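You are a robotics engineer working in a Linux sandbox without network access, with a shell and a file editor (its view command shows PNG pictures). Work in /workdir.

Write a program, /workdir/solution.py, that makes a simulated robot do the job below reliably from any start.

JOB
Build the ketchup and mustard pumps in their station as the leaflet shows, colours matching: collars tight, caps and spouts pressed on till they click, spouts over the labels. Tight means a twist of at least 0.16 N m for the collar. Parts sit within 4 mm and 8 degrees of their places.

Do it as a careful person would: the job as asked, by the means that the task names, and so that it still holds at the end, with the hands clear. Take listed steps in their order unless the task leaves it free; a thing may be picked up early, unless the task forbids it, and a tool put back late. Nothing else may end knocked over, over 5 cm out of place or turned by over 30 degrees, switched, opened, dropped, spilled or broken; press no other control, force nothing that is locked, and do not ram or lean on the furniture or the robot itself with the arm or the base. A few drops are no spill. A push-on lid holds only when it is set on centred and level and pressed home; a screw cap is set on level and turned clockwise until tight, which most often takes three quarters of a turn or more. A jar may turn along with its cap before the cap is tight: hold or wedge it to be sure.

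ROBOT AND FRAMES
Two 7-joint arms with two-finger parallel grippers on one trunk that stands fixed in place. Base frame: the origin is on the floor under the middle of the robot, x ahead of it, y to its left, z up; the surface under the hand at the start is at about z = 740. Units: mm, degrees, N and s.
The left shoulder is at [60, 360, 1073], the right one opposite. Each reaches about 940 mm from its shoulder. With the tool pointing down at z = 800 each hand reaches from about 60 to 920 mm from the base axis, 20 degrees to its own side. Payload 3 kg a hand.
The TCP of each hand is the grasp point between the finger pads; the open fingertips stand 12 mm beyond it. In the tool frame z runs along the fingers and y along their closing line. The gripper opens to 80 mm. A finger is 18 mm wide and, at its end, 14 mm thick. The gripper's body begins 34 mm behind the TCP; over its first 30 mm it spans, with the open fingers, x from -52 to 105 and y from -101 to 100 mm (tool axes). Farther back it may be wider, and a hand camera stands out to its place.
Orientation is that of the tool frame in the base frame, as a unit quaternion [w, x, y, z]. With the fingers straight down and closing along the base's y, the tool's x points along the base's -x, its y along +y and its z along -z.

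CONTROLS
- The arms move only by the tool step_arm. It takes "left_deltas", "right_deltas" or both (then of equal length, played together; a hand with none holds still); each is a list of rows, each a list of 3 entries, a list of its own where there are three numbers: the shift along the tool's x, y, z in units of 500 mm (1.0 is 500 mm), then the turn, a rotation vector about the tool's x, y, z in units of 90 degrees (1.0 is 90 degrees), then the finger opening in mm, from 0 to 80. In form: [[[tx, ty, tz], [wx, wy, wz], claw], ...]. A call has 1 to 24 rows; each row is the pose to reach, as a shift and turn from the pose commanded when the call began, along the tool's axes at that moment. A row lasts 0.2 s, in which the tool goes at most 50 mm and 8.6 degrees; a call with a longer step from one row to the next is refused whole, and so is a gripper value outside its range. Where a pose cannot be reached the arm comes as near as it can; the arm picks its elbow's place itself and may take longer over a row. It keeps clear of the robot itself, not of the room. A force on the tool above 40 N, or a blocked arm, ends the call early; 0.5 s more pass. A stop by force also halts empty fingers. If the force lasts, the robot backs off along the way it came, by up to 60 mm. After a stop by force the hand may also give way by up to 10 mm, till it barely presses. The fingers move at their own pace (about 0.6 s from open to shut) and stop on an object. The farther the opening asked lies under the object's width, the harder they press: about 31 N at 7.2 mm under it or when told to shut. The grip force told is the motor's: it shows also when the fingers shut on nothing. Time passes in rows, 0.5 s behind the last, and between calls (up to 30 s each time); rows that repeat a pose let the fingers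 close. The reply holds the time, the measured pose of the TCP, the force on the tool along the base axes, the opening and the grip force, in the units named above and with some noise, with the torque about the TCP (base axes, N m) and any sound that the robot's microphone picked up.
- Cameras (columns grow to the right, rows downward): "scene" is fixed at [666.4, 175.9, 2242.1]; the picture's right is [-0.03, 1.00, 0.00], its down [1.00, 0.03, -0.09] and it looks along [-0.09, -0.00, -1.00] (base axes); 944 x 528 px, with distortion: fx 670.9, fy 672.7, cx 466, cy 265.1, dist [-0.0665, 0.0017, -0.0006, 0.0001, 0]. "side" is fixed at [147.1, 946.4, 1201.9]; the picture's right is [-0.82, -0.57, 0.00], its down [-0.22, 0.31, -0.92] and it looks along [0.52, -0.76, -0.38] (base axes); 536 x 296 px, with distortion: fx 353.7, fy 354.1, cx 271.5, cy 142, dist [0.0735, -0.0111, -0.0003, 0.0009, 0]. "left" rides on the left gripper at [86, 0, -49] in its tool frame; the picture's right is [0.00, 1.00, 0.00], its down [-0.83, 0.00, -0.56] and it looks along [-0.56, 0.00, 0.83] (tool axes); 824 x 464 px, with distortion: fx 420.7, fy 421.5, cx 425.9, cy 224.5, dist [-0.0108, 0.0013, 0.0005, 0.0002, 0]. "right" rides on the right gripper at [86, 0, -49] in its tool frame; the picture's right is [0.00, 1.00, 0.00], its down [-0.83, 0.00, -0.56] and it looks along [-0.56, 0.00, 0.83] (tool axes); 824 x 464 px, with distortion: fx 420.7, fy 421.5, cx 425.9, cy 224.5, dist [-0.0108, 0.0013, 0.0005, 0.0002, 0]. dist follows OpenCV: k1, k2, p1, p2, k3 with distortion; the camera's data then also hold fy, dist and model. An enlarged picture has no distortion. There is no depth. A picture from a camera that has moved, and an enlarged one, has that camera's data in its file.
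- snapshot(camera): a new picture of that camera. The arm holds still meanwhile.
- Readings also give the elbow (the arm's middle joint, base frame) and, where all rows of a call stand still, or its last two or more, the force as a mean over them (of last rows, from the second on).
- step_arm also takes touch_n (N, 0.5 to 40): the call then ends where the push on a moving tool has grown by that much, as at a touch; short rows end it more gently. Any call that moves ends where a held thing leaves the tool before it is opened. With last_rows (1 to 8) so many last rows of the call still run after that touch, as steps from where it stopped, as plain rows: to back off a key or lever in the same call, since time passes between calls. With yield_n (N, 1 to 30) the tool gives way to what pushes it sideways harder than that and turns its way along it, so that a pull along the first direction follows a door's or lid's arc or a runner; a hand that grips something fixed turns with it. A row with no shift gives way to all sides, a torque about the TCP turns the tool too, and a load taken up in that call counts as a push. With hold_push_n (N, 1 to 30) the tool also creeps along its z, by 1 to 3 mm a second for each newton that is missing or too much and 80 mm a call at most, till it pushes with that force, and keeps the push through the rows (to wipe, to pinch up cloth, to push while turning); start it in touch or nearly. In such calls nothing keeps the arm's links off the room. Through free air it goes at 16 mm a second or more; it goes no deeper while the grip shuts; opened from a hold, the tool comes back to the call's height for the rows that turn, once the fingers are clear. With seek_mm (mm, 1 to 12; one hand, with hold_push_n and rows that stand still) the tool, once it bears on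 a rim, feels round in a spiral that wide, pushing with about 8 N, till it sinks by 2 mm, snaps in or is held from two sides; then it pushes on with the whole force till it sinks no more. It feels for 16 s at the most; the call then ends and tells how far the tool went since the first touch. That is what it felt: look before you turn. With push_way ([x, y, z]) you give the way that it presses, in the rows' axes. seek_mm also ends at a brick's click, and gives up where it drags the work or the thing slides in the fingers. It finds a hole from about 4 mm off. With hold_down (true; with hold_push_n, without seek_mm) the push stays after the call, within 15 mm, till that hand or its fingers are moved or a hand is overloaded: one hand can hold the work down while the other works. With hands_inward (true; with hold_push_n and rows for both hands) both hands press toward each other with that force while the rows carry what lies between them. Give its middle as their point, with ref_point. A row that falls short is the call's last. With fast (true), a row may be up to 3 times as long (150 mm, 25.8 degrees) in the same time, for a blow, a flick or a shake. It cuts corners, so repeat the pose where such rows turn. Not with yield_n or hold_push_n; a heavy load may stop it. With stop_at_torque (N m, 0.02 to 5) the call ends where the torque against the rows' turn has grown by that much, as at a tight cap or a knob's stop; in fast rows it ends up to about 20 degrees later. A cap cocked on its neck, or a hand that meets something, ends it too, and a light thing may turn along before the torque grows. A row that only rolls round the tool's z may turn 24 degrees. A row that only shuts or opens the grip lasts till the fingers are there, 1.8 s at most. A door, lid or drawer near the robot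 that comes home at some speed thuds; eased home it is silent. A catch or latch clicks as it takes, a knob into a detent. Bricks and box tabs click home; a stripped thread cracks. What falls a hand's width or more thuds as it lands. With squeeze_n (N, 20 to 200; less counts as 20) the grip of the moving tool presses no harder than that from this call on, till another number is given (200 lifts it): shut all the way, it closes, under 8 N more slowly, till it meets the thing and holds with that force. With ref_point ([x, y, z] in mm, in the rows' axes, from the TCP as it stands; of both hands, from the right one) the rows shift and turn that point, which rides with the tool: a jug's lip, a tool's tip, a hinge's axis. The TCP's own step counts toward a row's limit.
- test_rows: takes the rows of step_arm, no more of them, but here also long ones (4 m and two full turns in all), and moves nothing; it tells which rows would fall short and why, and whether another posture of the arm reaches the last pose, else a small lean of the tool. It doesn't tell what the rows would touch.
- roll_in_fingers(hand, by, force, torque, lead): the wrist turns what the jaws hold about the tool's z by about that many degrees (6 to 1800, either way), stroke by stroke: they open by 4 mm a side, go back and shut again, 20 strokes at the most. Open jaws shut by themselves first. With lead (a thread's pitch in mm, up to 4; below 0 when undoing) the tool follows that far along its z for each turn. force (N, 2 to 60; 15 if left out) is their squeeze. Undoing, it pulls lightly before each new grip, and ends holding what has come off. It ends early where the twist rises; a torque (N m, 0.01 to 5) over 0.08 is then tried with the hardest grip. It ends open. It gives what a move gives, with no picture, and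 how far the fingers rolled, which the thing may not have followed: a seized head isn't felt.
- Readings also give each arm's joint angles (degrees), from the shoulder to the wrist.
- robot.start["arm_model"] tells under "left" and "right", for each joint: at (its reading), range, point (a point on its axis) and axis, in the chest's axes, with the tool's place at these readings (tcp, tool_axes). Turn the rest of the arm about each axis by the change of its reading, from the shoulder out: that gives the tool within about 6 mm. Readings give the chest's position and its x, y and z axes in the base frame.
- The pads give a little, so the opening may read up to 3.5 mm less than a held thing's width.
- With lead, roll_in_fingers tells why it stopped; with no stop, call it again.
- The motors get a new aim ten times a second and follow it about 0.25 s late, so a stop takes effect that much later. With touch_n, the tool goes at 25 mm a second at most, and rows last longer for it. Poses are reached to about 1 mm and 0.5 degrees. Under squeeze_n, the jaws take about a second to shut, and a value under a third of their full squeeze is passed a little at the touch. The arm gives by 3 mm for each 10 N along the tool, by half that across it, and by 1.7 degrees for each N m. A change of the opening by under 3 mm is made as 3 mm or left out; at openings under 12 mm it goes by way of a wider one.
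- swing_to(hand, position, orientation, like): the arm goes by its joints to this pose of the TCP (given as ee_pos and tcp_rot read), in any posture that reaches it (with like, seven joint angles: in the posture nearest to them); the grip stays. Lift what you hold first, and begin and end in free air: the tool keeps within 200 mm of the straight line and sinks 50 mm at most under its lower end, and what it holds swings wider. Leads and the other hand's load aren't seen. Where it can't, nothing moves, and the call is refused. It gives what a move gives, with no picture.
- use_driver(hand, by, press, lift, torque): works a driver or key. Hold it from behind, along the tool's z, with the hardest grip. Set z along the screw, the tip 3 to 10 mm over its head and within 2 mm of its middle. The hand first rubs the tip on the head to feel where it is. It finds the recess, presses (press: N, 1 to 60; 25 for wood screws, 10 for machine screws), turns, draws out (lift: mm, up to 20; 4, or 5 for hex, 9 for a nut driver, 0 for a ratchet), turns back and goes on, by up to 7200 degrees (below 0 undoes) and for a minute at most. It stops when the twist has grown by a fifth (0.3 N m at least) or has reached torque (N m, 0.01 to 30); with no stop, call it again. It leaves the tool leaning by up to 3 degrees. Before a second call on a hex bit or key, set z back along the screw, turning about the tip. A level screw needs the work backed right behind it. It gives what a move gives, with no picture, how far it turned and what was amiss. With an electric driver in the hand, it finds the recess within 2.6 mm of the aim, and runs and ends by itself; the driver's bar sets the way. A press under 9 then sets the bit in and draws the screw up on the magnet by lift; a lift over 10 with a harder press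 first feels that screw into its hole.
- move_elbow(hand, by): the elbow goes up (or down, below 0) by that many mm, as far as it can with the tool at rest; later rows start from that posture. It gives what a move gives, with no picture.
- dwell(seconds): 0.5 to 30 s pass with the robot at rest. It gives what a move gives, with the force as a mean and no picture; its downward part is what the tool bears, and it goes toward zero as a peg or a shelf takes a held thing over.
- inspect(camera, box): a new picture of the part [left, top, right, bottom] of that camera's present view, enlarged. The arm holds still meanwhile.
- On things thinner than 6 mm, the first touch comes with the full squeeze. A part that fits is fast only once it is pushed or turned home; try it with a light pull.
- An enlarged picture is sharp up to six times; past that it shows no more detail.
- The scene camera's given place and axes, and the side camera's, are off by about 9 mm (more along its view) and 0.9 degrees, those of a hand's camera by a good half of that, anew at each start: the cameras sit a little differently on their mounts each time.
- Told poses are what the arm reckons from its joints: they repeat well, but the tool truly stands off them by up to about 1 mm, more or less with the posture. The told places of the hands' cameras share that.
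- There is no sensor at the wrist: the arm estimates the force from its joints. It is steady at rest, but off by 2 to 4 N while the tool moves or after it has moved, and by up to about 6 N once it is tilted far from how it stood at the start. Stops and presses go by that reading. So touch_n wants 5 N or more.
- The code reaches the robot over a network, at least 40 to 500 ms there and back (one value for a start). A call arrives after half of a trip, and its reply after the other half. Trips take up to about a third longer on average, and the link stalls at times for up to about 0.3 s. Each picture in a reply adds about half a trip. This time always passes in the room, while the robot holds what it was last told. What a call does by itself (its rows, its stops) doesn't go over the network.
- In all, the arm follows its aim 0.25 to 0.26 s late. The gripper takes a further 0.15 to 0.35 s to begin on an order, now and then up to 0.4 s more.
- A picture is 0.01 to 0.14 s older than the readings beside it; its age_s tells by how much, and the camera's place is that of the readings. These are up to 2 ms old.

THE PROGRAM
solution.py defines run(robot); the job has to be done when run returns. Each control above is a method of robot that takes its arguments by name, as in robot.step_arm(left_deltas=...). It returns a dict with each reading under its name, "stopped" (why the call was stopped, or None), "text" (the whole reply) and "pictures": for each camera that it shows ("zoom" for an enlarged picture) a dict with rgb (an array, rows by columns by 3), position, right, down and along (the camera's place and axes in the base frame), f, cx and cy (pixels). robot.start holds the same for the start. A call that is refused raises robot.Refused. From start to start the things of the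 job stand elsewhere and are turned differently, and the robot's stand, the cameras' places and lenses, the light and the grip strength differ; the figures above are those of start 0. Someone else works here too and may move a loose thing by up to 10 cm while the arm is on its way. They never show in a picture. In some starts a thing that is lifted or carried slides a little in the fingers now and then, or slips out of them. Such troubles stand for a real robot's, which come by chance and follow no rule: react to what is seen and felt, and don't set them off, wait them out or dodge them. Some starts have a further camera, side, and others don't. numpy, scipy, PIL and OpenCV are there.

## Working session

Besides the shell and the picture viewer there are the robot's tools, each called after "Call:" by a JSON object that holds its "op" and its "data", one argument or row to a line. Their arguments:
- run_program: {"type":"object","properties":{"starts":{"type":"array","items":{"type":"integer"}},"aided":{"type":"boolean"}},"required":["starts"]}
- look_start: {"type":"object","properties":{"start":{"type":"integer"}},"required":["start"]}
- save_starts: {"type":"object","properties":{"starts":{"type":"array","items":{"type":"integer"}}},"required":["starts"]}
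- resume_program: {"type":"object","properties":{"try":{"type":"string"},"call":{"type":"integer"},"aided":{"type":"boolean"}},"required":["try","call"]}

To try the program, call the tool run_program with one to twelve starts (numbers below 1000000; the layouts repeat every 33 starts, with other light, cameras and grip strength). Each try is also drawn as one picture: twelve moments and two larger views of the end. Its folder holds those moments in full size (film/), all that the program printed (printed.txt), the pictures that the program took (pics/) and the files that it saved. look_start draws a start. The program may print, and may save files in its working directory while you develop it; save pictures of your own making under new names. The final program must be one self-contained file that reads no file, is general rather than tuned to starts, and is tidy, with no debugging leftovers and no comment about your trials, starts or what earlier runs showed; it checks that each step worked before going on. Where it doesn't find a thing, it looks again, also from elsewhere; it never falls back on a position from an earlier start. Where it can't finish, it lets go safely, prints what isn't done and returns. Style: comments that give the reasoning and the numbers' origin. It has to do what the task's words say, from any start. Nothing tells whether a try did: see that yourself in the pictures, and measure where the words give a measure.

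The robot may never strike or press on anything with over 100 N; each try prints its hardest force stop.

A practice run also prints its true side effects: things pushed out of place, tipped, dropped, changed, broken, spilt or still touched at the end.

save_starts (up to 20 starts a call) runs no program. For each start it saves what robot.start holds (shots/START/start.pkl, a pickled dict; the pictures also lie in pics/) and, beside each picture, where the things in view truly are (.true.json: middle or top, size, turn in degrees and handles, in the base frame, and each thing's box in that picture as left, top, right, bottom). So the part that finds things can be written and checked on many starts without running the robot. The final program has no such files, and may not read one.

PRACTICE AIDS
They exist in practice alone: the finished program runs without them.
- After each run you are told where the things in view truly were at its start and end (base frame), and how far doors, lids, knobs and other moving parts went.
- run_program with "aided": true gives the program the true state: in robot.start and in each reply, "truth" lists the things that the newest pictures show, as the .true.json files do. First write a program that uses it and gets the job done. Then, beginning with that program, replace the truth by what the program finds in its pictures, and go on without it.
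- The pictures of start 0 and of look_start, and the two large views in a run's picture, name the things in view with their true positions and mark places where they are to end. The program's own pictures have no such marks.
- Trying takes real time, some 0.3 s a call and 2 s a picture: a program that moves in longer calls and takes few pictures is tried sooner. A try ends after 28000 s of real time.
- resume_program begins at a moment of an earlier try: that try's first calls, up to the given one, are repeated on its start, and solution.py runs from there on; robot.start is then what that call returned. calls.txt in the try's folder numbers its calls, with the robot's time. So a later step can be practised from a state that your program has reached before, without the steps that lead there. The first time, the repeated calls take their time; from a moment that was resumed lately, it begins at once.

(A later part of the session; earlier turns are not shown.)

```bash
cd /workdir && cat src/k_planning.py src/l_handling.py
```

```text
# ----------------------------------------------------------------------------------------------
# Planning: by which hand and grasp a part is taken, handed over and put in.
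# Costs have no unit: 1 is a clear drawback, such as a lean of 55 degrees.
# ----------------------------------------------------------------------------------------------

HAND_OVER_COST = 6


class Plan(SimpleNamespace):
    """The outcome of a search."""


def cheapest(trials):
    """Best-first search. A trial is a first cost and a generator, which yields a further cost after each of
    its ever dearer checks (infinite if that fails), and last its plan. Each check passed earns a head start,
    so that the search doesn't weigh all that is nearly as good."""
    heap = [(cost, k, cost, trial) for k, (cost, trial) in enumerate(trials) if cost < np.inf]
    heapq.heapify(heap)
    while heap:
        rank, k, cost, trial = heapq.heappop(heap)
        outcome = next(trial)
        if isinstance(outcome, Plan):
            outcome.cost = cost
            return outcome
        if outcome < np.inf:
            heapq.heappush(heap, (rank + outcome - 0.06, k, cost + outcome, trial))
    return None


def crowding(solid, poses, opening, least=0.8):
    """The cost of a hand's poses that come within 5 mm of the solid; infinite under the least room."""
    room = 5
    for T in poses:
        room = min(room, clearance(solid, T, opening))
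        if room < least:
            return np.inf
    return 2 * (1 - room / 5) ** 2


def lean_of(T):
    return np.degrees(np.arccos(np.clip(-T[..., 2, 2], -1, 1)))


def awkwardness(arm, T, failures):
    """The costs of tool poses that lean, turn the camera from the robot, lie far over or have failed before."""
    cost = (lean_of(T) / 55) ** 2 + 0.05 * (1 + T[..., 0, 0]) + np.maximum(0, 50 - arm.outward * T[..., 1, 3]) / 400
    for failed in failures:
        cost = cost + 2 * (np.abs(T - failed) / [0.6, 0.6, 0.6, 30] < 1).all((-1, -2))
    return np.where(arm.chain.overreach(T) < 0, cost, np.inf)


class Grasp:
    """A tool pose in a part's frame. On a round part, the grasps of a family differ only by their azimuth."""

    def __init__(self, kind, grip, tool, cost=0.0, family=None):
        self.kind, self.grip, self.width, self.tool, self.cost, self.family = kind, grip, grip.width, tool, cost, family or self

    @cached_property
    def fit_cost(self):
        """Whether the hand comes in and shuts without touching the part elsewhere."""
        if self.family is not self:
            return self.family.fit_cost
        if clearance(self.kind.solid, self.tool, self.width + 3) < 0.3:
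            return np.inf
        return crowding(self.kind.solid, (back(self.tool, mm) for mm in (0, 15, 35)), self.width + TAKING) / 2


def grasp_across(kind, grip, azimuth, lean, height, x, z):
    """The grasp across a round place that has its axis' point of that height at (x, z) on the pads."""
    tool = leaning((0, 0, height), azimuth, lean) @ shift(-x, 0, -z)
    # The pads span 8 mm to either side, and from 7 mm behind the TCP to 10 mm beyond it. A long line of
    # contact through their middle holds best, and near the part's middle.
    x, _, z = apply(inverse(tool), np.arange(grip.low, grip.high + 0.1)[:, None] * Z).T
    touching = np.sum((np.abs(x) <= 8) & (z >= -7) & (z <= 10))
    lever = np.linalg.norm(apply(grip.frame, height * Z) - kind.middle)
    return Grasp(kind, grip, grip.frame @ tool, max(0, 1 - touching / 15) + np.hypot(x, z / 2).min() / 12 + lever / 150)


@lru_cache(None)
def grasps(kind):
    """An even choice of the kind's grasps, and their tool poses as one array."""
    found = []
    for grip in kind.grips:
        turns = [grip.frame @ turn(Z, azimuth) @ inverse(grip.frame) for azimuth in range(15, 360, 15)]
        for height in np.linspace(grip.low + 2.5, grip.high - 2.5, int(np.sqrt(grip.high - grip.low - 4))):
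            for lean in range(-60, 61, 6) if kind is BALL else range(-180, 180, 15):
                for x, z in (0, 0), (0, 4), (0, 7.5), (-5.5, 7.5), (5.5, 7.5):
                    first = grasp_across(kind, grip, 0, lean, height, x, z)
                    found += [first] + [Grasp(kind, grip, T @ first.tool, first.cost, first if kind.round else None) for T in turns]
    return found, np.array([grasp.tool for grasp in found])


def way_in(T):
    """Poses on the way to a grasp and away from it with the part."""
    return [*(back(T, mm) for mm in (15, 35, NEAR)), *(up(P, mm) for mm in (25, 55, 90, 130) for P in (T, back(T, NEAR)))]


def roomiest_grasps(cell, part):
    """Grasps between those of the even choice that leave the hand the most room."""
    def shortage(numbers, grip, arm):
        grasp = grasp_across(kind, grip, *numbers)
        T, opening = part.pose @ grasp.tool, grasp.width + TAKING
        room = min(clearance(solid, P, opening, (3,)) for P in (T, back(T, 30), up(T, 40)))
        fingertips = solid.distances(apply(T, finger_skin(opening))).min()
        links = arm.link_room(postures, solid).max() if len(postures := arm.chain.postures(T)) else -20
        return (max(0, 1 - fingertips) + max(0, 1 - clearance(kind.solid, grasp.tool, opening, (3,))) - room
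                + max(0, arm.chain.overreach(T) + 2) + max(0, LINK_ROOM - links) / 4)

    kind, solid, found = part.kind, cell.solid(part), []
    arms = [arm for arm in cell.arms if arm.chain.overreach(part.pose @ grasps(kind)[1]).min() < 10]
    for arm, grip in product(arms, kind.grips):
        bounds = [(-180, 180), (-180, 180), (grip.low + 2.5, grip.high - 2.499), (-6, 6), (0, 8)]
        best = differential_evolution(shortage, bounds, args=(grip, arm), popsize=12, maxiter=50, tol=0, polish=False, seed=len(part.letdowns))
        found += [grasp_across(kind, grip, *numbers) for numbers in best.population]
    return found, np.reshape([grasp.tool for grasp in found], (-1, 4, 4))


def picking(cell, part, onward_costs=lambda arm, grasp: cycle([0]), among=None):
    """The hand and grasp for a part where it lies. Among other surroundings than the present ones, only an easy grasp counts."""
    def trial(arm, grasp, T, least, onward):
        opening = grasp.width + TAKING
        # The ground's height is well known: it is enough to miss it.
        yield np.inf if clearance(solid, T, opening) < least else crowding(solid, [up(T, 4)], opening, least) + grasp.fit_cost
        yield np.inf if clearance(solid, T, grasp.width) < least else next(onward)
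        yield crowding(solid, way_in(T), opening, least)
        cost, posture = arm.reach(ways := [arm.way_out(T, back(T, NEAR)), arm.way_out(T)], solid, LINK_ROOM if least > 0 else -4)
        yield cost
        yield next(onward)
        yield Plan(arm=arm, grasp=grasp, gate=ways[0][-1], posture=posture, least=least)

    def trials(choice, tools, least):
        # Most grasps fail plainly, with the hand from below or a fingertip in the table.
        tools = part.pose @ tools
        tips = tools[:, 2, 3] + 12 * tools[:, 2, 2] - 9 * np.abs(tools[:, 2, 0]) - 23 * np.abs(tools[:, 2, 1])
        possible = np.flatnonzero((lean_of(tools) < 80) & (tips > TABLE + least))
        for arm in cell.arms:
            for k, cost in zip(possible, awkwardness(arm, tools[possible], part.failures)):
                if cost < np.inf:
                    onward = onward_costs(arm, choice[k])
                    yield cost + choice[k].cost + next(onward), trial(arm, choice[k], tools[k], least, onward)

    solid = among or cell.solid(part)
    plan = cheapest(trials(*grasps(part.kind), 0.8))
    # In a tight corner the spare room round the hand's body and the links is given up: the hand comes in by touch,
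    # and may stop 1.5 mm short.
    return plan if plan or among else cheapest(trials(*roomiest_grasps(cell, part), -3.5))


class Planner:
    """Plans how a step's part gets into its place from a hand on one of these grips, with the things as they stand now."""

    def __init__(self, cell, step, grips):
        self.cell, self.part, self.step, self.kind, self.grips = cell, step.part, step, step.kind, grips
        self.solid, self.goal, self.placings = cell.solid(step.part), step.frame(cell, step.release), {}

    def upright(self, tool):
        """The grasp as it counts for putting the part in: a spring goes in with the longer end down."""
        return turn(X, 180) @ tool if self.kind is SPRING and tool[2, 3] < 0 else tool

    def choices(self, grasp):
        """The tool poses, in the frame of the part's place, that come to the same for the part."""
        tools = [self.upright(grasp.tool)]
        if self.kind is BALL:
            tools = [leaning((0, 0, 0), 0, lean) @ shift(-inverse(grasp.tool)[:3, 3]) for lean in (0, -15, 15, -30, 30)]
        return np.concatenate([pose(spin(Z, np.radians(range(0, 360, 15) if self.kind.round else [0]))) @ tool for tool in tools])

    def least_placing_cost(self, grasp):
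        if grasp.grip not in self.grips:
            return HAND_OVER_COST
        return 0 if self.kind is BALL else min((lean_of(self.upright(grasp.tool)) / 55) ** 2, HAND_OVER_COST)

    def placing(self, arm, grasp):
        """How this hand can put the part in, if it can: the tool's pose in the place's frame, and the way there."""
        def trial(tool):
            T, opening, fall = self.goal @ tool, grasp.width + LETTING, self.step.entry + HOVER - self.step.release
            yield crowding(self.solid, [T], opening)
            yield crowding(self.solid, [*(up(T, mm) for mm in np.arange(15, fall + 30, 20)), *(back(T, mm) for mm in (15, 40, 80))], opening)
            ways = [arm.way_out(T, up(T, fall), back(up(T, fall), STAND_OFF)), arm.way_out(T, back(T, NEAR))]
            cost, posture = arm.reach(ways, self.solid)
            yield cost
            yield Plan(tool=tool, gate=ways[0][-1], posture=posture)

        if (arm, grasp.family) not in self.placings:
            tools = self.choices(grasp)
            # A hand from below would have to reach through the station.
            costs = np.where(self.least_placing_cost(grasp) < 3.3, awkwardness(arm, self.goal @ tools, self.part.failures), np.inf)
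            self.placings[arm, grasp.family] = cheapest(zip(costs, map(trial, tools)))
        return self.placings[arm, grasp.family]

    def onward_costs(self, arm, grasp):
        """What it takes to put the part in from this grasp: a low estimate, and then two ever dearer corrections."""
        yield self.least_placing_cost(grasp)
        placing = self.placing(arm, grasp)
        yield min(placing.cost if placing else np.inf, HAND_OVER_COST) - self.least_placing_cost(grasp)
        yield 0 if placing or self.meeting(arm, grasp) else HAND_OVER_COST

    @cached_property
    def placeable(self):
        """The grasps with which the hand has room at the part's place."""
        @lru_cache(None)
        def has_room(family):
            return any(clearance(self.solid, self.goal @ tool, family.width + LETTING) > 0.8 for tool in self.choices(family)[::2]) and family.fit_cost < np.inf

        return [grasp for grasp in grasps(self.kind)[0] if self.least_placing_cost(grasp) < 1 and has_room(grasp.family)]

    def meeting(self, giver, held):
        """A grasp with which the other hand can take the part over and put it in, and where it does so."""
        def trial(grasp):
            yield crowding(hand, [grasp.tool], grasp.width - 1)
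            yield crowding(hand, (back(grasp.tool, mm) for mm in (0, 15, 35, 70)), grasp.width + TAKING)
            yield grasp.fit_cost
            yield crowding((HAND + fingers(grasp.width)).at(grasp.tool), (back(held.tool, mm) for mm in (15, 35, 70)), held.width + LETTING)
            placing = self.placing(giver.other, grasp)
            yield placing.cost if placing else np.inf
            place = self.meeting_place(giver, held, grasp)
            yield 0 if place else np.inf
            yield Plan(**vars(place), grasp=grasp)

        hand = (HAND + fingers(held.width) + fingers(held.width + LETTING)).at(held.tool)
        # The wrists are too thick to meet at less than 70 degrees.
        return cheapest((grasp.cost, trial(grasp)) for grasp in self.placeable if grasp.tool[:3, 2] @ held.tool[:3, 2] < 0.34)

    def meeting_place(self, giver, held, grasp):
        """A pose of the part in which both hands come from their own sides, and from above or behind."""
        def trial(T):
            given, taken = T @ held.tool, T @ grasp.tool
            yield crowding(self.solid, [up(given, -30), up(taken, -30)], 80)
            cost, giving = giver.reach([[given, given], [given, back(given, FAR)]], self.solid)
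            yield cost
            cost, taking = giver.other.reach([[taken, back(taken, FAR)]], self.solid)
            yield cost
            yield Plan(pose=T, giving=giving, taking=taking)

        across = unit(grasp.tool[:3, 2] - held.tool[:3, 2]) * giver.outward
        ahead = unit(grasp.tool[:3, 2] + held.tool[:3, 2] + 0.01 * held.tool[:3, 0])
        frame = pose(Rotation.from_matrix(np.array([np.cross(across, ahead), across, ahead]).T).as_matrix(), held.tool[:3, 3])
        return cheapest((abs(pitch - 150) / 100 + abs(yaw) / 60 + abs(roll) / 60,
                         trial(shift(620, 0, CRUISE) @ turn(Z, yaw) @ turn(X, roll) @ turn(Y, pitch) @ inverse(frame)))
                        for pitch, yaw, roll in product((90, 120, 150, 180), (0, -30, 30), (0, -25, 25)))


def planner_for(cell, step):
    """Held by its tube, a spout tips easily between the pads: its later grips are for an outlet that is out of the first one's reach."""
    for grip in SPOUT.grips if step.kind is SPOUT else []:
        planner = Planner(cell, step, [grip])
        if any(planner.placing(arm, grasp) for grasp in planner.placeable for arm in cell.arms):
            return planner
    return Planner(cell, step, step.kind.grips)


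def setting_down(cell, part):
    """An upright tool pose in which the held part rests on the table or a rack's plate, clear of all else and of the
    pumps to come; best where it stays in easy reach, and the other hand can take it in the same way."""
    def trial(T):
        below, toppled = apply(T, skin) * [1, 1, 0], apply(T, fallen) * [1, 1, 0]
        floor = RACK_TOP if solid.distances(below + (TABLE + 4) * Z).max() < 0 else TABLE
        T, rooms = up(T, floor), [things[floor].distances(points + (floor + 2) * Z, 60).min() for points in (below, toppled)]
        yield sum(4 * (1 - room / 60) ** 2 for room in rooms) + max(0, toppled[:, 0].max() - 820) / 10 if rooms[0] > 5 else np.inf
        yield crowding(solid, [up(T, mm) for mm in (6, 40, 80)], part.grip.width + LETTING) + awkwardness(arm, T, part.failures)
        cost, posture = arm.reach(ways := [arm.way_out(T)], solid)
        yield cost
        yield min(3, *(arm.other.reach([arm.other.way_out(T @ turn(Z, half))], solid)[0] for half in (0, 180)))
        yield Plan(tool=T, gate=ways[0][-1], posture=posture)

    arm, skin = part.holder, apply(part.place, part.kind.skin)
    # What is let go on a point topples towards its middle, and then reaches as far as it was high.
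    foot = skin[skin[:, 2].argmax()]
    fallen = skin + (foot[2] - skin[:, 2:]) * unit((apply(part.place, part.kind.middle) - foot) * [1, 1, 0])
    solid = cell.solid(part) + PUMPS.at(cell.station) + cell.reserved
    things = {floor: solid.only(solid.high[:, 2] > floor + 1) for floor in (TABLE, RACK_TOP)}
    return cheapest((np.hypot(x - 570, y + 50 * arm.outward) / 250 + abs(azimuth) / 500, trial(leaning((x, y, max(foot[2], 12)), azimuth, 0)))
                    for x, y, azimuth in product(np.arange(cell.low[0] + 80, 850, 30), np.arange(cell.low[1] + 90, cell.high[1] - 90, 30), range(-135, 181, 45)))
# ----------------------------------------------------------------------------------------------
# Taking a part, handing it over and putting it in.
# ----------------------------------------------------------------------------------------------

# Push fits take up to 30 N; the force stop is at 40 N.
PRESS = 30


def measure_held(part, view):
    """Refits a part that may have slid or turned between the pads, with the holder's view and the other hand's.
    A spring's outline is too blurred for that."""
    if part.shade != "steel":
        own = part.holder.look()
        # Held by the pads' very ends, a part may swing a long way round their closing line.
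        fits = [fit(part.kind, part.shade, own.tool @ turn(Y, swing, 5 * Z) @ part.place, [view, own],
                    leeway((3, 0.5, 3), (2, 10, 4), own.tool), (10, 6, 3, 2)) for swing in range(-80, 81, 20)]
        T, share = max(fits, key=lambda found: found[1] - apart(found[0], part.pose)[1] / 400)
        log("held", part, round(share, 2), "change", (apply(T, part.kind.middle) - part.middle) @ own.tool[:3, :3], np.degrees(rotation_vector(T @ inverse(part.pose))) @ own.tool[:3, :3], "before", truth(part.kind, part.pose, own.tool), "after", truth(part.kind, T, own.tool))
        if share > 0.45:
            part.pose = T


def measure_spin(body):
    """A body may turn about its neck between the pads, and its square lip has to meet the well to 2 degrees."""
    T, share = fit(BODY, body.shade, body.pose, [body.holder.look()], leeway((5, 5, 1), (1.5, 1.5, 20), body.pose), (20, 14, 8, 5, 3, 2))
    log("spin", round(share, 2), np.degrees(rotation_vector(inverse(body.pose) @ T)), truth(BODY, body.pose))
    if share > 0.45:
        body.pose = body.pose @ turn(Z, heading((inverse(body.pose) @ T)[:, 0]), BARREL[:3, 3])


def take(arm, part, grasp, least=0.8):
    """Comes in on the part, looking at it on the way, and shuts the fingers on it."""
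    cell, arm.opening = arm.cell, grasp.width + TAKING
    arm.descend(back(part.pose @ grasp.tool, NEAR))
    if part.holder:
        measure_held(part, arm.look())
    elif part.built:
        cell.measure_pump(part.shade, arm.look())
    else:
        cell.confirm(part, arm.look())
    T = part.pose @ grasp.tool
    if apart(arm.tool, T)[1] > 15 or crowding(cell.solid(part) + arm.other.solid(), [T, *way_in(T)[:2]], arm.opening, least - 2) == np.inf:
        raise Setback(f"the {part} lies otherwise than it seemed from afar")
    arm.feel_way(T)
    if apart(arm.tool, T)[0] < 3:
        arm.set_fingers(0)
    if arm.opening or not -3.5 < arm.gap - grasp.width < 2:
        part.failures.append(T)
        part.fumbles += 1
        if part.holder is None:
            cell.doubt(part)
        raise Setback(f"the {arm.side} hand got no hold of the {part}")
    # The pads have centred the part; along them it is where it was.
    offset = (inverse(arm.tool) @ T)[:3, 3] * [1, 0, 1]
    part.holder, part.place, part.grip = arm, shift(offset) @ inverse(grasp.tool), grasp.grip
    part.built, part.fumbles = False, 0


def pick(cell, part, plan):
    if plan is None:
        cell.doubt(part)
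        raise Setback(f"no hand gets at the {part}")
    log("PICK", part, plan.arm.side, "cost", round(plan.cost, 1), "lean", round(lean_of(part.pose @ plan.grasp.tool)), "rel", round(lean_of(plan.grasp.tool)), plan.grasp.tool[:3, 3], plan.grasp.width, plan.least)
    plan.arm.swing(plan.gate, plan.posture)
    take(plan.arm, part, plan.grasp, plan.least)


def fetch(cell, step):
    pick(cell, step.part, picking(cell, step.part, planner_for(cell, step).onward_costs))
    step.dropped = False


def hand_over(part, plan):
    giver, taker = part.holder, part.holder.other
    log("HANDOVER", part, "rel", round(lean_of(plan.grasp.tool)), plan.grasp.tool[:3, 3])
    taker.park()
    giver.swing(plan.pose @ inverse(part.place), plan.giving)
    taker.swing(back(part.pose @ plan.grasp.tool, FAR), plan.taking, beside_other=True)
    take(taker, part, plan.grasp)
    giver.let_go(FAR)
    giver.park()


def set_down(cell, part):
    """Lays a held part on a free patch of the table that both hands reach, and finds out how it lies there."""
    arm, plan = part.holder, setting_down(cell, part)
    if plan is None:
        raise Setback(f"there is no room to lay the {part} down")
    log("SETDOWN", part, plan.tool[:3, 3], round(plan.cost, 1))
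    # Should the part have to be laid down again, it will be elsewhere.
    part.failures.append(plan.tool)
    arm.swing(plan.gate, plan.posture)
    # The part may have swung down between the pads.
    arm.descend(up(plan.tool, 50))
    arm.feel_way(up(plan.tool, -5))
    part.lose()
    arm.let_go()
    cell.search(part)


def carry_over(cell, step, placing):
    """Brings the held part over its place, and measures the pump or the held body on the way."""
    def at(height):
        return step.frame(cell, height) @ inverse(part.place)

    part, arm = step.part, step.part.holder
    # The part looks the same in the pose that the plan has chosen for it.
    part.place = inverse(placing.tool)
    arm.swing(placing.gate, placing.posture)
    arm.descend(back(at(step.entry + HOVER), STAND_OFF))
    if part.kind is BODY:
        measure_spin(part)
    else:
        cell.measure_pump(step.colour, arm.look())
    log("carried", part, truth(part.kind, part.pose, arm.tool))
    # The part may have slid down in the fingers: the last 10 mm go by touch.
    arm.move(at(step.entry + HOVER), at(step.entry + 10))


def insert(cell, step):
    """Lowers the held part by touch, presses it home if it is a push fit, and lets it go."""
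    def excess():
        return part.pose[2, 3] - step.frame(cell, step.release)[2, 3]

    part, arm, cell.sounds = step.part, step.part.holder, ""
    # A part that the hand takes all the way to its seat is to be felt there.
    beyond = 8 * (step.release == step.seat)
    arm.feel_way(step.frame(cell, step.release - beyond) @ inverse(part.place))
    log("excess", round(excess(), 1))
    if excess() > 3:
        arm.press(10, seek_mm=4 + 2 * part.fumbles)
        log("excess after seek", round(excess(), 1))
    # A part that has slid in the fingers is deeper than it seems; well past its entry it is guided anyway.
    if excess() > np.clip(step.entry - step.release - 4, 3, 10) or beyond and excess() < -5.5:
        part.failures.append(step.frame(cell, step.release) @ inverse(part.place))
        part.fumbles += 1
        cell.station_in_doubt = part.kind is BODY
        raise Setback(f"the {part} didn't go in")
    step.settle(cell)
    # A spout can't be swivelled once it has clicked: it is let go and looked at first.
    finish(cell, step, arm, press=part.kind is CAP)


def finish(cell, step, arm, press):
    """Lets the part go. A body has then to show level in its well, and a spout on its outlet; a ball has to
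    thud into the barrel, or glint in the outlet. The others have been felt to go in."""
    part, there = step.part, True
    if press:
        arm.press(PRESS)
    for sound in re.findall("snap|click|pop", cell.sounds):
        part.clicked = sound != "pop"
    arm.let_go()
    log("PLACED", part, cell.sounds, arm.look() and "", truth(part.kind, part.pose))
    if part.kind is BODY:
        there = cell.refit_pump(step.colour, arm.look())
    elif part.kind is SPOUT:
        # Till it is pressed on, it sags under its tube's weight.
        weights = leeway(1, (1 if press else 6, 0.7, 15), part.pose)
        part.pose, share = fit(SPOUT, part.shade, part.pose, [arm.look()], weights, (14, 10, 6, 3, 2), cell.solid(part))
        log("spout", round(share, 2), np.degrees(rotation_vector(inverse(step.frame(cell, step.seat)) @ part.pose)), truth(SPOUT, part.pose))
        there = share > 0.4
    elif part.kind is BALL:
        there = "thud" in cell.sounds if step.axis is BARREL else sum(glints(cell.view_down(arm, part.middle), part.middle, Solid())) > 0.5
    if not there:
        part.lose()
        raise Setback(f"the {part} doesn't show in its place")


def choose_part(cell, step):
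    """A part in the hand comes first, then one that has just been lost, then one that has given the least trouble.
    Of equal parts, each pump gets those on its own side."""
    def rank(part):
        aside = np.inf if part.pose is None else part.pose[1, 3] * (-1 if step.colour == "red" else 1)
        return part.holder is None, part.last_seen is None, part.pose is None, len(part.letdowns), aside

    return min((part for part in cell.parts if part.kind is step.kind and part.shade in (step.colour, "steel") and not part.built), key=rank)


def recover(cell, step):
    """Finds the step's part again. What went missing right over its place, and is nowhere else, has dropped in."""
    part = step.part
    if part.last_seen is not None and np.linalg.norm(part.last_seen[:2] - step.frame(cell, 0)[:2, 3]) < 40:
        step.dropped = part.kind is not BODY
    cell.search(part)
    if part.pose is None and step.dropped:
        step.settle(cell)
    elif part.pose is None:
        raise Setback(f"the {part} is nowhere to be seen")


def put_in(cell, step):
    """Gets a part for the step, from wherever it is now, into its place."""
    while step.part is None or not step.part.built:
        part = step.part = step.part if step.dropped else choose_part(cell, step)
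        if part.pose is None:
            recover(cell, step)
        elif part.holder is None:
            fetch(cell, step)
        else:
            planner, held = planner_for(cell, step), Grasp(part.kind, part.grip, inverse(part.place))
            if part.fumbles < 2 and (placing := planner.placing(part.holder, held)):
                carry_over(cell, step, placing)
                insert(cell, step)
            elif part.fumbles < 2 and (meeting := planner.meeting(part.holder, held)):
                hand_over(part, meeting)
            else:
                set_down(cell, part)
                raise Setback(f"the {part} has to be taken anew")


def press_home(cell, step):
    """Takes hold of a spout that rests on its outlet, or a cap that hasn't clicked, sets it straight and presses it.
    Of the 8 degrees that are allowed, the pump's play in its well and the picture's error take up 2.5."""
    def amiss():
        return not part.clicked or apart(part.pose, step.frame(cell, step.seat))[1] > 5.5

    part = step.part
    if amiss():
        fetch(cell, step)
        arm, T = part.holder, step.frame(cell, step.seat + 1) @ inverse(part.place)
        step.settle(cell)
        arm.move(T)
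        finish(cell, step, arm, press=True)
    if amiss():
        raise Setback(f"the {part} " + ("doesn't point over its label" if part.clicked else "didn't click"))
```

```bash
cd /workdir && cat src/i_arm.py src/j_cell.py src/j_steps.py
```

```text
# ----------------------------------------------------------------------------------------------
# An arm: its readings, its moves, and the room that it needs.
# ----------------------------------------------------------------------------------------------

# Swings begin and end with the TCP this high. They may sink by 50 mm, a held part hangs up to 95 mm
# lower, and a finished pump stands 180 mm above the table.
CRUISE = TABLE + 300
# A hand comes in along its fingers from this far: on a thing at rest, and on one in the other hand.
NEAR, FAR = 55, 130
# The fingers open this much wider than a part to take it, and to let it go.
TAKING, LETTING = 9, 7
# The force reading is up to 4 N off in motion; the station slides at about 14 N from the side.
TOUCH = 8
# The links lie within this distance of their middle line, the wrist with 10 mm to spare. They are given more
# room than that, as the robot doesn't keep the elbow quite where it is planned.
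LINK, LINK_ROOM = 60, 8
HAND_SKIN = HAND.skin(7)


class Setback(Exception):
    """Something went wrong that a new look and a new try may mend."""


class Refusal(Setback):
    """The robot didn't make a move, or not all of it."""


@lru_cache(None)
def finger_skin(opening):
    return fingers(opening).skin(3.5)


def clearance(solid, T, opening, thinnings=(14, 1)):
    """The room between the solid and a hand at T, up to 6 mm. The hand's body is known 2 mm less well than its fingers."""
    for thinning in thinnings:
        room = min(solid.distances(apply(T, finger_skin(opening)[::thinning]), 6).min(),
                   solid.distances(apply(T, HAND_SKIN[::thinning]), 8).min() - 2)
        if room < -2:
            break
    return room


def rows_through(*way):
    """Poses on straight lines from the first of these through the others, well within a row's limits."""
    return [T for A, B in pairwise(way) for T in between(A, B, 40, 7.5)]


class Arm:
    def __init__(self, cell, side):
        self.cell, self.side, self.chain = cell, side, Chain(cell.robot.start, side)
        self.outward = 1 if side == "left" else -1
        self.rest = leaning([340, 400 * self.outward, CRUISE + 80], 0, 0)
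        self.camera, self.offsets, self.opening = CAMERA, np.zeros(7), 80

    def reading(self, name):
        return np.array(self.cell.reading[f"{self.side}_{name}"])

    @property
    def told(self):
        return pose(Rotation.from_quat(np.roll(self.reading("tcp_rot"), -1)).as_matrix(), self.reading("ee_pos"))

    @property
    def tool(self):
        return self.chain.drift(self.posture, self.offsets) @ self.told

    @property
    def posture(self):
        return np.radians(self.reading("joint angles"))

    @property
    def gap(self):
        return float(self.reading("finger_gap"))

    @property
    def load(self):
        return next((part for part in self.cell.parts if part.holder is self), None)

    @property
    def other(self):
        return next(arm for arm in self.cell.arms if arm is not self)

    def hand(self):
        return (HAND + fingers(self.gap)).at(self.tool)

    def solid(self):
        """The hand and the arm from the elbow on as a pipe."""
        spine = self.chain.spine(self.posture)
        return self.hand() + Solid(*pipe(spine[[0, 1, 2, 4, 6, 7, 8]], LINK + 5), *pipe(apply(self.tool, [-290 * Z, -150 * Z]), LINK - 5))

    def has_room(self, q, solid, margin):
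        """Whether hand, load, wrist and elbow keep that far from the solid in this posture."""
        skin = [HAND_SKIN[::5], finger_skin(self.opening)[::5]] + ([apply(self.load.place, self.load.kind.skin)] if self.load else [])
        return (solid.distances(apply(self.chain.forward(q)[0], np.vstack(skin)), margin).min() >= margin
                and solid.distances(self.chain.spine(q), margin + LINK).min() >= margin + LINK)

    def link_room(self, postures, solid):
        """The room between the links and the solid in each posture, up to 30 mm."""
        spines = self.chain.spine(postures)
        return solid.far_distances(spines.reshape(-1, 3), LINK + 30).reshape(spines.shape[:2]).min(1) - LINK

    def posture_costs(self, postures, solid, least):
        room = self.link_room(postures, solid)
        return np.where(room > least, self.chain.strain(postures) / 2 + 2 * (1 - room / 30) ** 2, np.inf)

    def postures(self, T, solid, least=LINK_ROOM):
        """Up to three different postures for T, the best first."""
        options, chosen = self.chain.postures(T), []
        costs = self.posture_costs(options, solid, least) if len(options) else []
        for k in np.argsort(costs)[:40]:
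            if len(chosen) < 3 and costs[k] < np.inf and all(np.abs(options[k] - q).max() > 0.3 for q in chosen):
                chosen.append(options[k])
        return chosen

    def reach(self, ways, solid, least=LINK_ROOM):
        """For ways of poses that start alike: the cost of following them all from one posture, and the posture
        in which the first way then ends. An easy posture costs nothing."""
        best = np.inf, None
        for q in self.postures(ways[0][0], solid, least) if self.chain.overreach(np.concatenate(ways)).max() < 0 else []:
            if best[0] > 0.5 and all(paths := [self.chain.follow(q, way) for way in ways]):
                cost = max(0, self.posture_costs(np.vstack([q, *paths]), solid, least).max() - 0.4)
                best = (cost, paths[0][-1]) if cost < best[0] else best
        return best

    def call(self, control, **arguments):
        """Calls a control and keeps its readings; a lost load or a bump is a setback."""
        try:
            reply = self.cell.reading = getattr(self.cell.robot, control)(**arguments)
        except self.cell.robot.Refused as refusal:
            raise Refusal(f"the robot refused a move: {refusal}") from refusal
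        stopped = reply["stopped"] or ""
        self.cell.sounds += " ".join(re.findall(r"heard:.*", reply["text"]))
        log(self.side, control, self.tool[:3, 3], "F", self.reading("force"), "M", self.reading("ft_torque") * 100, "gap", self.gap, stopped, *re.findall(r"(?m)^(?!left_|right_|chest|time|stopped|left joints|right joints).+", reply["text"]))
        for arm in self.cell.arms:
            # A held thing reads up to 3.5 mm under its width.
            part = arm.load
            if part and (arm.gap < part.grip.width - 5 or arm is self and "left the tool" in stopped):
                part.lose()
                raise Setback(f"the {part} slipped out of the {arm.side} hand")
        if ("limit" in stopped or "block" in stopped) and "touch_n" not in arguments:
            raise Setback(f"the {self.side} arm met something")
        return stopped

    def play(self, poses, start=None, **options):
        """Goes through the poses, a row each. Rows count from the commanded pose, which is taken to be the tool's
        unless it is given. Gives the reason if the arm was stopped on the way."""
        stopped = ""
        for k in range(0, len(poses), 24):
            steps = [inverse(poses[k - 1] if k else self.tool if start is None else start) @ T for T in poses[k:k + 24]]
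            rows = [[(D[:3, 3] / 500).tolist(), (rotation_vector(D) / (np.pi / 2)).tolist(), float(self.opening)] for D in steps]
            stopped = stopped or self.call("step_arm", **{f"{self.side}_deltas": rows}, **options)
        return stopped

    def move(self, *way):
        """Rows count from the commanded pose, which a press leaves deeper than the tool: a second call makes up for that."""
        self.play(rows_through(self.tool, *way))
        if apart(self.tool, way[-1])[0] > 6:
            self.play(rows_through(self.tool, way[-1]))
        if apart(self.tool, way[-1])[0] > 15:
            raise Refusal(f"the {self.side} arm fell short")

    def feel_way(self, T):
        """Goes towards T till it touches something. After a soft touch it tries once more, as the force reading wavers."""
        for _ in range(2):
            start = self.tool
            stopped = self.play(rows_through(self.tool, T), touch_n=TOUCH)
            if "as was asked" not in stopped or min(apart(self.tool, T)[0], apart(self.tool, start)[0]) < 1.5 or np.linalg.norm(self.reading("force")) > TOUCH:
                break

    def set_fingers(self, opening):
        self.opening = opening
        self.play([self.tool])

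    def press(self, newtons, **options):
        """Pushes straight down with this force for two seconds."""
        self.play([self.tool] * 10, hold_push_n=newtons, push_way=(-self.tool[2, :3]).tolist(), **options)

    def let_go(self, distance=NEAR):
        """Opens the fingers if they are shut, and draws them back."""
        if self.opening == 0:
            self.set_fingers(min(80, self.gap + LETTING + 1.5))
        self.move(back(self.tool, distance))

    def way_out(self, *way):
        """The way, continued straight up past the pumps and on to the height for swings. There it is drawn in if the
        arm would stretch: the wrist lies 210 mm behind the TCP, and is at ease within 700 mm of the shoulder."""
        inward = (self.chain.points[0] - back(way[-1], 210)[:3, 3]) * [1, 1, 0]
        pull = max(0, np.linalg.norm(inward) - 700) * unit(inward)
        return [*way, raised(way[-1], CRUISE - 70), shift(pull) @ raised(way[-1], CRUISE)]

    def rise(self):
        if self.tool[2, 3] < CRUISE - 30:
            self.move(*self.way_out(self.tool)[1:])

    def descend(self, T):
        self.move(raised(T, CRUISE - 70), T)

    def park(self):
        if apart(self.tool, self.rest)[0] > 30:
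            self.swing(self.rest, beside_other=True)

    def routes(self, ends):
        """Ways through joint space to one of these postures: first straight, then by a stop at which each joint has
        done its own share of the way, and which strays ever farther."""
        chance = np.random.default_rng(int(self.cell.reading["time"]))
        yield from ([end] for end in ends)
        for stray, end in zip(np.linspace(0, 0.8, 400), cycle(ends)):
            stop = self.posture + chance.random(7) * (end - self.posture) + chance.normal(0, stray, 7)
            if self.chain.room(stop) > 10 and stop[3] > np.radians(45):
                yield [stop, end]

    def is_free(self, route, solid):
        """Whether the route is clear of the solid, and keeps to the bounds within which the robot swings."""
        legs = [np.linspace(a, b, 13) for a, b in zip([self.posture, *route], route)]
        for leg in legs:
            path = self.chain.forward(leg)[0][:, :3, 3]
            aside = np.linalg.norm(path[:, None] - np.linspace(path[0], path[-1], 25), axis=2).min(1)
            if aside.max() > 195 or path[:, 2].min() < path[[0, -1], 2].min() - 48:
                return False
        return all(self.has_room(q, solid, 15) for q in np.vstack([leg[1:] for leg in legs])[:-1])

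    def swing(self, T, like=None, beside_other=False):
        """Through free air to T. The other arm makes room unless it is meant to be near."""
        # With a joint at its end the arm may not get all the way up; the route is checked from wherever it is.
        with suppress(Refusal):
            self.rise()
        line = np.linspace(self.tool[:3, 3], T[:3, 3], 8)
        if not beside_other and self.other.solid().distances(np.vstack([line, line + 200 * Z]), 260).min() < 260:
            self.other.park()
        solid = self.cell.solid(self.load) + self.other.solid()
        routes = self.routes(([] if like is None else [like]) + self.postures(T, solid))
        # The robot refuses a way on which it would meet itself.
        for route in islice((route for route in routes if self.is_free(route, solid)), 25):
            with suppress(Refusal):
                for aim, q in zip([*self.chain.forward(np.array(route))[0][:-1], T], route):
                    self.call("swing_to", hand=self.side, position=aim[:3, 3].tolist(), like=np.degrees(q).tolist(),
                              orientation=np.roll(Rotation.from_matrix(aim[:3, :3]).as_quat(), 1).tolist())
                return
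        raise Setback(f"the {self.side} arm finds no way")

    def look(self):
        """A picture of this hand's camera, once the arm is at rest: it follows its aim late."""
        self.call("dwell", seconds=0.5)
        picture = self.cell.robot.snapshot(camera=self.side)["pictures"][self.side]
        return View(picture, self, fingers(self.gap).at(self.tool) + self.other.solid())
# ----------------------------------------------------------------------------------------------
# The work cell: what is where, and the looks that find it out.
# ----------------------------------------------------------------------------------------------

# Tool poses for the left arm's survey (x, y, z, azimuth, lean, roll); the right arm's are their mirror images.
# The first three show the leaflet, whose print serves the calibration. The others were chosen so that each
# spot of the table is seen from several sides, past the racks and the station.
SURVEY = [(690, 60, 1100, 0, -45, -45), (690, 60, 1100, 0, -30, 0), (690, 60, 1100, 0, -45, 45),
          (650, 110, 1050, 90, 0, 0), (450, 150, 1050, 0, 0, 0), (450, 350, 1050, 0, -15, 0), (450, 440, 1130, 0, 0, 0),
          (590, 440, 1050, -45, 0, 0), (660, 150, 1050, -90, -15, 0), (800, 440, 1090, -135, 0, 0),
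          (800, 440, 1050, -180, 15, 0), (800, 150, 1130, -180, 15, 0), (660, 150, 1130, -180, 30, 0)]
# No hand gets down to the table farther ahead than this.
FARTHEST = 965


def aimed(place, azimuth, lean):
    """The leaning tool pose, at the height for swings, whose camera looks at the place."""
    camera = leaning((0, 0, CRUISE), azimuth, lean) @ CAMERA
    seen = camera[:3, 3] + camera[:3, 2] * (place[2] - camera[2, 3]) / camera[2, 2]
    return leaning(place - seen + CRUISE * Z, azimuth, lean)


class Part:
    def __init__(self, kind, shade):
        self.kind, self.shade, self.built, self.clicked = kind, shade, False, False
        # The place is the pose in the holder's tool frame, or in the base frame; None while the part is missing.
        self.place = self.holder = self.grip = self.last_seen = None
        # What went wrong so far: tool poses, places where the part wasn't to be had, and mishaps in its present hold.
        self.failures, self.letdowns, self.fumbles = [], [], 0
        # The tries that are left for getting it out of a tight corner.
        self.to_clear = 0

    def __str__(self):
        return f"{self.shade} {self.kind.name}"

    @property
    def pose(self):
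        return self.place if self.holder is None else self.holder.tool @ self.place

    @pose.setter
    def pose(self, T):
        self.place = T if self.holder is None else inverse(self.holder.tool) @ T

    @property
    def middle(self):
        return apply(self.pose, self.kind.middle)

    def letdowns_here(self):
        return sum(np.linalg.norm(place - self.middle) < 8 for place in self.letdowns)

    def lose(self):
        self.place, self.holder, self.last_seen = None, None, self.middle
        self.built, self.clicked, self.fumbles = False, False, 0


class Cell:
    def __init__(self, robot):
        self.robot, self.reading, self.sounds = robot, robot.start, ""
        self.arms = [Arm(self, side) for side in ("left", "right")]
        self.parts = [Part(kind, colour) for kind in (BODY, SPOUT, PLUNGER, COLLAR, CAP) for colour in COLOURS]
        self.parts += [Part(kind, "steel") for kind in [SPRING] * 2 + [BALL] * 4]
        self.room, self.station, self.station_in_doubt = Solid(box((0, 2000), (-2000, 2000), (0, TABLE))), None, False
        self.tour_offsets = cycle([(0, 25, 0), (-50, -30, 0), (30, 60, 30)])
        # The corners of the part of the table that the hands reach, and the room that is kept free for the station.
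        self.low, self.high, self.reserved = None, None, Solid()

    def part(self, kind, colour):
        return next(part for part in self.parts if part.kind is kind and part.shade == colour)

    def without_station(self, *without):
        return sum((part.kind.solid.at(part.pose, part.shade) for part in self.parts if part.pose is not None and part not in without), self.room)

    def solid(self, *without):
        """All that is known, but for the given parts."""
        return self.without_station(*without) + (Solid() if self.station is None else STATION.at(self.station))

    def move_built(self, motion, pump=None):
        """Moves what is built in at that pump's place, or else the station with all in it."""
        for part in self.parts:
            if part.built and (pump is None or np.linalg.norm(part.pose[:2, 3] - pump[:2]) < 60):
                part.pose = motion @ part.pose
        if pump is None:
            self.station = motion @ self.station

    def views_from(self, arm, poses):
        views = []
        for T in poses:
            with suppress(Setback):
                arm.swing(T)
                views.append(arm.look())
        return views

    def tour(self):
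        """Views of the whole table; each tour takes them from slightly other places."""
        offset = next(self.tour_offsets)
        return [view for arm in self.arms for view in self.views_from(
            arm, [leaning(np.add([x, arm.outward * y, z], offset), arm.outward * azimuth, lean) @ turn(Z, arm.outward * roll)
                  for x, y, z, azimuth, lean, roll in SURVEY])]

    def survey(self, views):
        """Calibrates with the views of a tour, and finds all things in them."""
        calibrate(self.arms, views)
        self.low, self.high, self.room = find_furniture(views, (350, -850), (1250, 900))
        self.high[0] = min(self.high[0], FARTHEST)
        self.station = find_station(views, self.low, self.high)
        if self.station is not None:
            self.identify(views, self.low, self.high)

    def identify(self, views, low, high):
        """Seeks the missing parts between these corners. Large kinds come first: they hide the small ones."""
        grid = Grid((*(low - 40), TABLE + 2), (*high, TABLE + (180 if any(part.built for part in self.parts) else 140)), 4)
        for kinds in [BODY], [SPOUT, PLUNGER, COLLAR, CAP], [SPRING], [BALL]:
            for shade in *COLOURS, "steel":
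                missing = [part for part in self.parts if part.pose is None and part.kind in kinds and part.shade == shade]
                if missing:
                    # The foot of a spring that was overlooked may have passed for a ball.
                    balls = [part for part in self.parts if part.kind is BALL]
                    finds = (find_balls(len(missing), views, low, high, self.solid()) if BALL in kinds else
                             find_parts([part.kind for part in missing], shade, views, grid, self.solid(*balls)))
                    for kind, T, share in finds:
                        # A round part is spun till its x is level: so is then a grasp of azimuth 0 or 90.
                        T = T @ turn(Z, heading(T[2]) + 90) if kind.round else T
                        next(part for part in missing if part.kind is kind and part.pose is None).pose = rested(kind, T, 8)
                        log("found", shade, kind.name, T[:3, 3], T[:3, 2] * 100, round(share, 2), truth(kind, T))

    def doubt(self, part):
        """Takes a part off the map. A place that disappoints again and again holds something else."""
        part.letdowns.append(part.middle)
        if part.letdowns_here() == 4:
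            self.room += part.kind.solid.at(part.pose)
        part.lose()

    def confirm(self, part, view):
        """Checks in a close view that a part is still there, and corrects its place. One view can't tell the
        distance, least of all to a spring's blurred outline; what counts is the place between the fingers.
        Where the view tells nothing, the fingers will."""
        kind, known, doubt = part.kind, self.solid(part), 0.15 if part.kind is SPRING else 0.7
        points = outline(view, kind.shown.at(part.pose), 2)[0]
        if not len(points) or telling(view, points, part.shade, known).mean() < (0.9 if kind is BALL else 0.4):
            log("confirm", part, "hidden", truth(kind, part.pose, view.tool))
            return
        if kind is BALL:
            T, share = fit_ball(part.middle, [view], known, 6)
            T = shift(0.7 * (T[:3, 3] - part.middle)) @ part.pose
        else:
            T, share = fit(kind, part.shade, part.pose, [view], leeway((doubt, 2, doubt), 2 * doubt, view.tool), (6, 3, 2), known)
        log("confirm", part, T[:3, 3], round(share, 2), "moved", (apply(T, kind.middle) - part.middle) @ view.tool[:3, :3], truth(kind, T, view.tool))
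        if share > (0.3 if part.shade == "steel" else 0.42):
            part.pose = up(T, (part.middle - apply(T, kind.middle))[2])
        # If other views have found the part here again, they are right.
        elif not part.letdowns_here():
            self.doubt(part)
            raise Setback(f"the {part} isn't where it was")

    def refit_pump(self, colour, view):
        """Refits a pump's plate, which is level and at a known height. Tells whether it shows."""
        body = self.part(BODY, colour)
        T, share = fit(BODY, colour, body.pose, [view], leeway((10, 10, 0.4), (0.1, 0.1, 5)), (10, 6, 3, 2), self.solid(body))
        log("pump", colour, T[:3, 3], round(share, 2), "moved", T[:3, 3] - body.pose[:3, 3], round(apart(T, body.pose)[1], 1), truth(BODY, T))
        self.station_in_doubt = share < 0.5
        # A pump has some play in its well; beyond that it is the station that has moved.
        if not self.station_in_doubt:
            self.move_built(T @ inverse(body.pose), None if max(apart(T, body.pose)) > 2 else body.pose[:3, 3])
        return not self.station_in_doubt

    def measure_pump(self, colour, view):
        if not self.refit_pump(colour, view):
            raise Setback(f"the {colour} pump isn't where it was")

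    def views_round(self, place):
        """Views of a place from all sides that the nearest empty hand can get to."""
        arm = min(self.arms, key=lambda arm: (arm.load is not None, -arm.outward * place[1]))
        poses = []
        for azimuth in np.arange(75, -226, -60) * arm.outward:
            options = [aimed([*place[:2], TABLE], azimuth, lean) for lean in (0, 15, 30, 45, -15)]
            poses += [T for T in options if arm.postures(T, self.solid())][:1]
        return self.views_from(arm, poses)

    def view_down(self, arm, place):
        """A view from straight above a place: the camera looks 34 degrees aside of the fingers."""
        options = sorted((aimed(place, azimuth, 30) for azimuth in range(0, 360, 30)), key=lambda T: apart(T, arm.tool)[1])
        return self.views_from(arm, islice((T for T in options if arm.postures(T, self.solid())), 1))

    def surroundings(self, place, reach):
        """Views round a place and then of the whole table, each with the corners of what they show."""
        if place is not None:
            place = np.clip(place[:2], self.low, self.high)
            yield self.views_round(place), np.maximum(place - reach, self.low), np.minimum(place + reach, self.high)
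        yield self.tour(), self.low, self.high

    def search(self, part):
        """Looks for a missing part, first round the place where it was last."""
        place, part.last_seen = part.last_seen, None
        for views, low, high in self.surroundings(place, 200):
            self.identify(views, low, high)
            if part.pose is not None:
                break

    def search_station(self):
        for views, low, high in self.surroundings(self.station[:3, 3], 280):
            T = find_station(views, low, high, 0.12)
            if T is not None:
                # The labels may not show in these views, and nobody turns the station round.
                T = min(T, T @ turn(Z, 180), key=lambda T: apart(T, self.station)[1])
                log("station", T[:3, 3], "moved", apart(T, self.station))
                self.move_built(T @ inverse(self.station))
                self.station_in_doubt = False
                return
        raise Setback("the station is nowhere to be seen")
# ----------------------------------------------------------------------------------------------
# The leaflet's steps.
# ----------------------------------------------------------------------------------------------

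# A part waits this far above its entry, and the hand this far back from there, while it looks at the pump.
HOVER, STAND_OFF = 20, 40
# The plunger's rod ends this high above the plate.
ROD_TOP = 67


class Step:
    """A kind's place on one pump. Heights are those of the part's origin above the plate's top.

    entry: where it would strike if it were off centre; release: where the hand lets go; seat: where it ends.
    """

    def __init__(self, colour, name, kind, axis, entry, release, seat):
        self.colour, self.name, self.kind, self.axis = colour, f"{colour} pump's {name}", kind, axis
        self.entry, self.release, self.seat = entry, release, seat
        # The part in work, whether it went missing right over its place, and how far it has been screwed.
        self.part, self.dropped, self.turned = None, False, 0

    def frame(self, cell, height):
        """The part's pose on its way in, at that height."""
        body = cell.part(BODY, self.colour)
        return (body.pose if body.built else cell.station @ shift(WELLS[self.colour], 0, 5)) @ self.axis @ shift(0, 0, height)

    def settle(self, cell):
        self.part.holder, self.part.place, self.part.built = None, self.frame(cell, self.seat), True


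def leaflet_steps():
    # The fingertips reach up to 8 mm past a ball's middle; a spring is guided once 30 mm of it are in the barrel.
    steps = [("body", BODY, AXIS, 85, 0, 0),
             ("barrel ball", BALL, BARREL, NECK + 10, NECK + 10, -77),
             ("spring", SPRING, BARREL, NECK + 35, NECK + 5, -43),
             ("plunger", PLUNGER, BARREL, NECK, -8, -8),
             ("collar", COLLAR, BARREL, ROD_TOP, 16, 12),
             ("cap", CAP, BARREL, ROD_TOP, 55, 55),
             ("outlet ball", BALL, OUTLET, NECK + 10, NECK + 10, 7),
             ("spout", SPOUT, OUTLET, NECK, 3.5, 3.5)]
    return [Step(colour, *step) for step in steps for colour in COLOURS]
```

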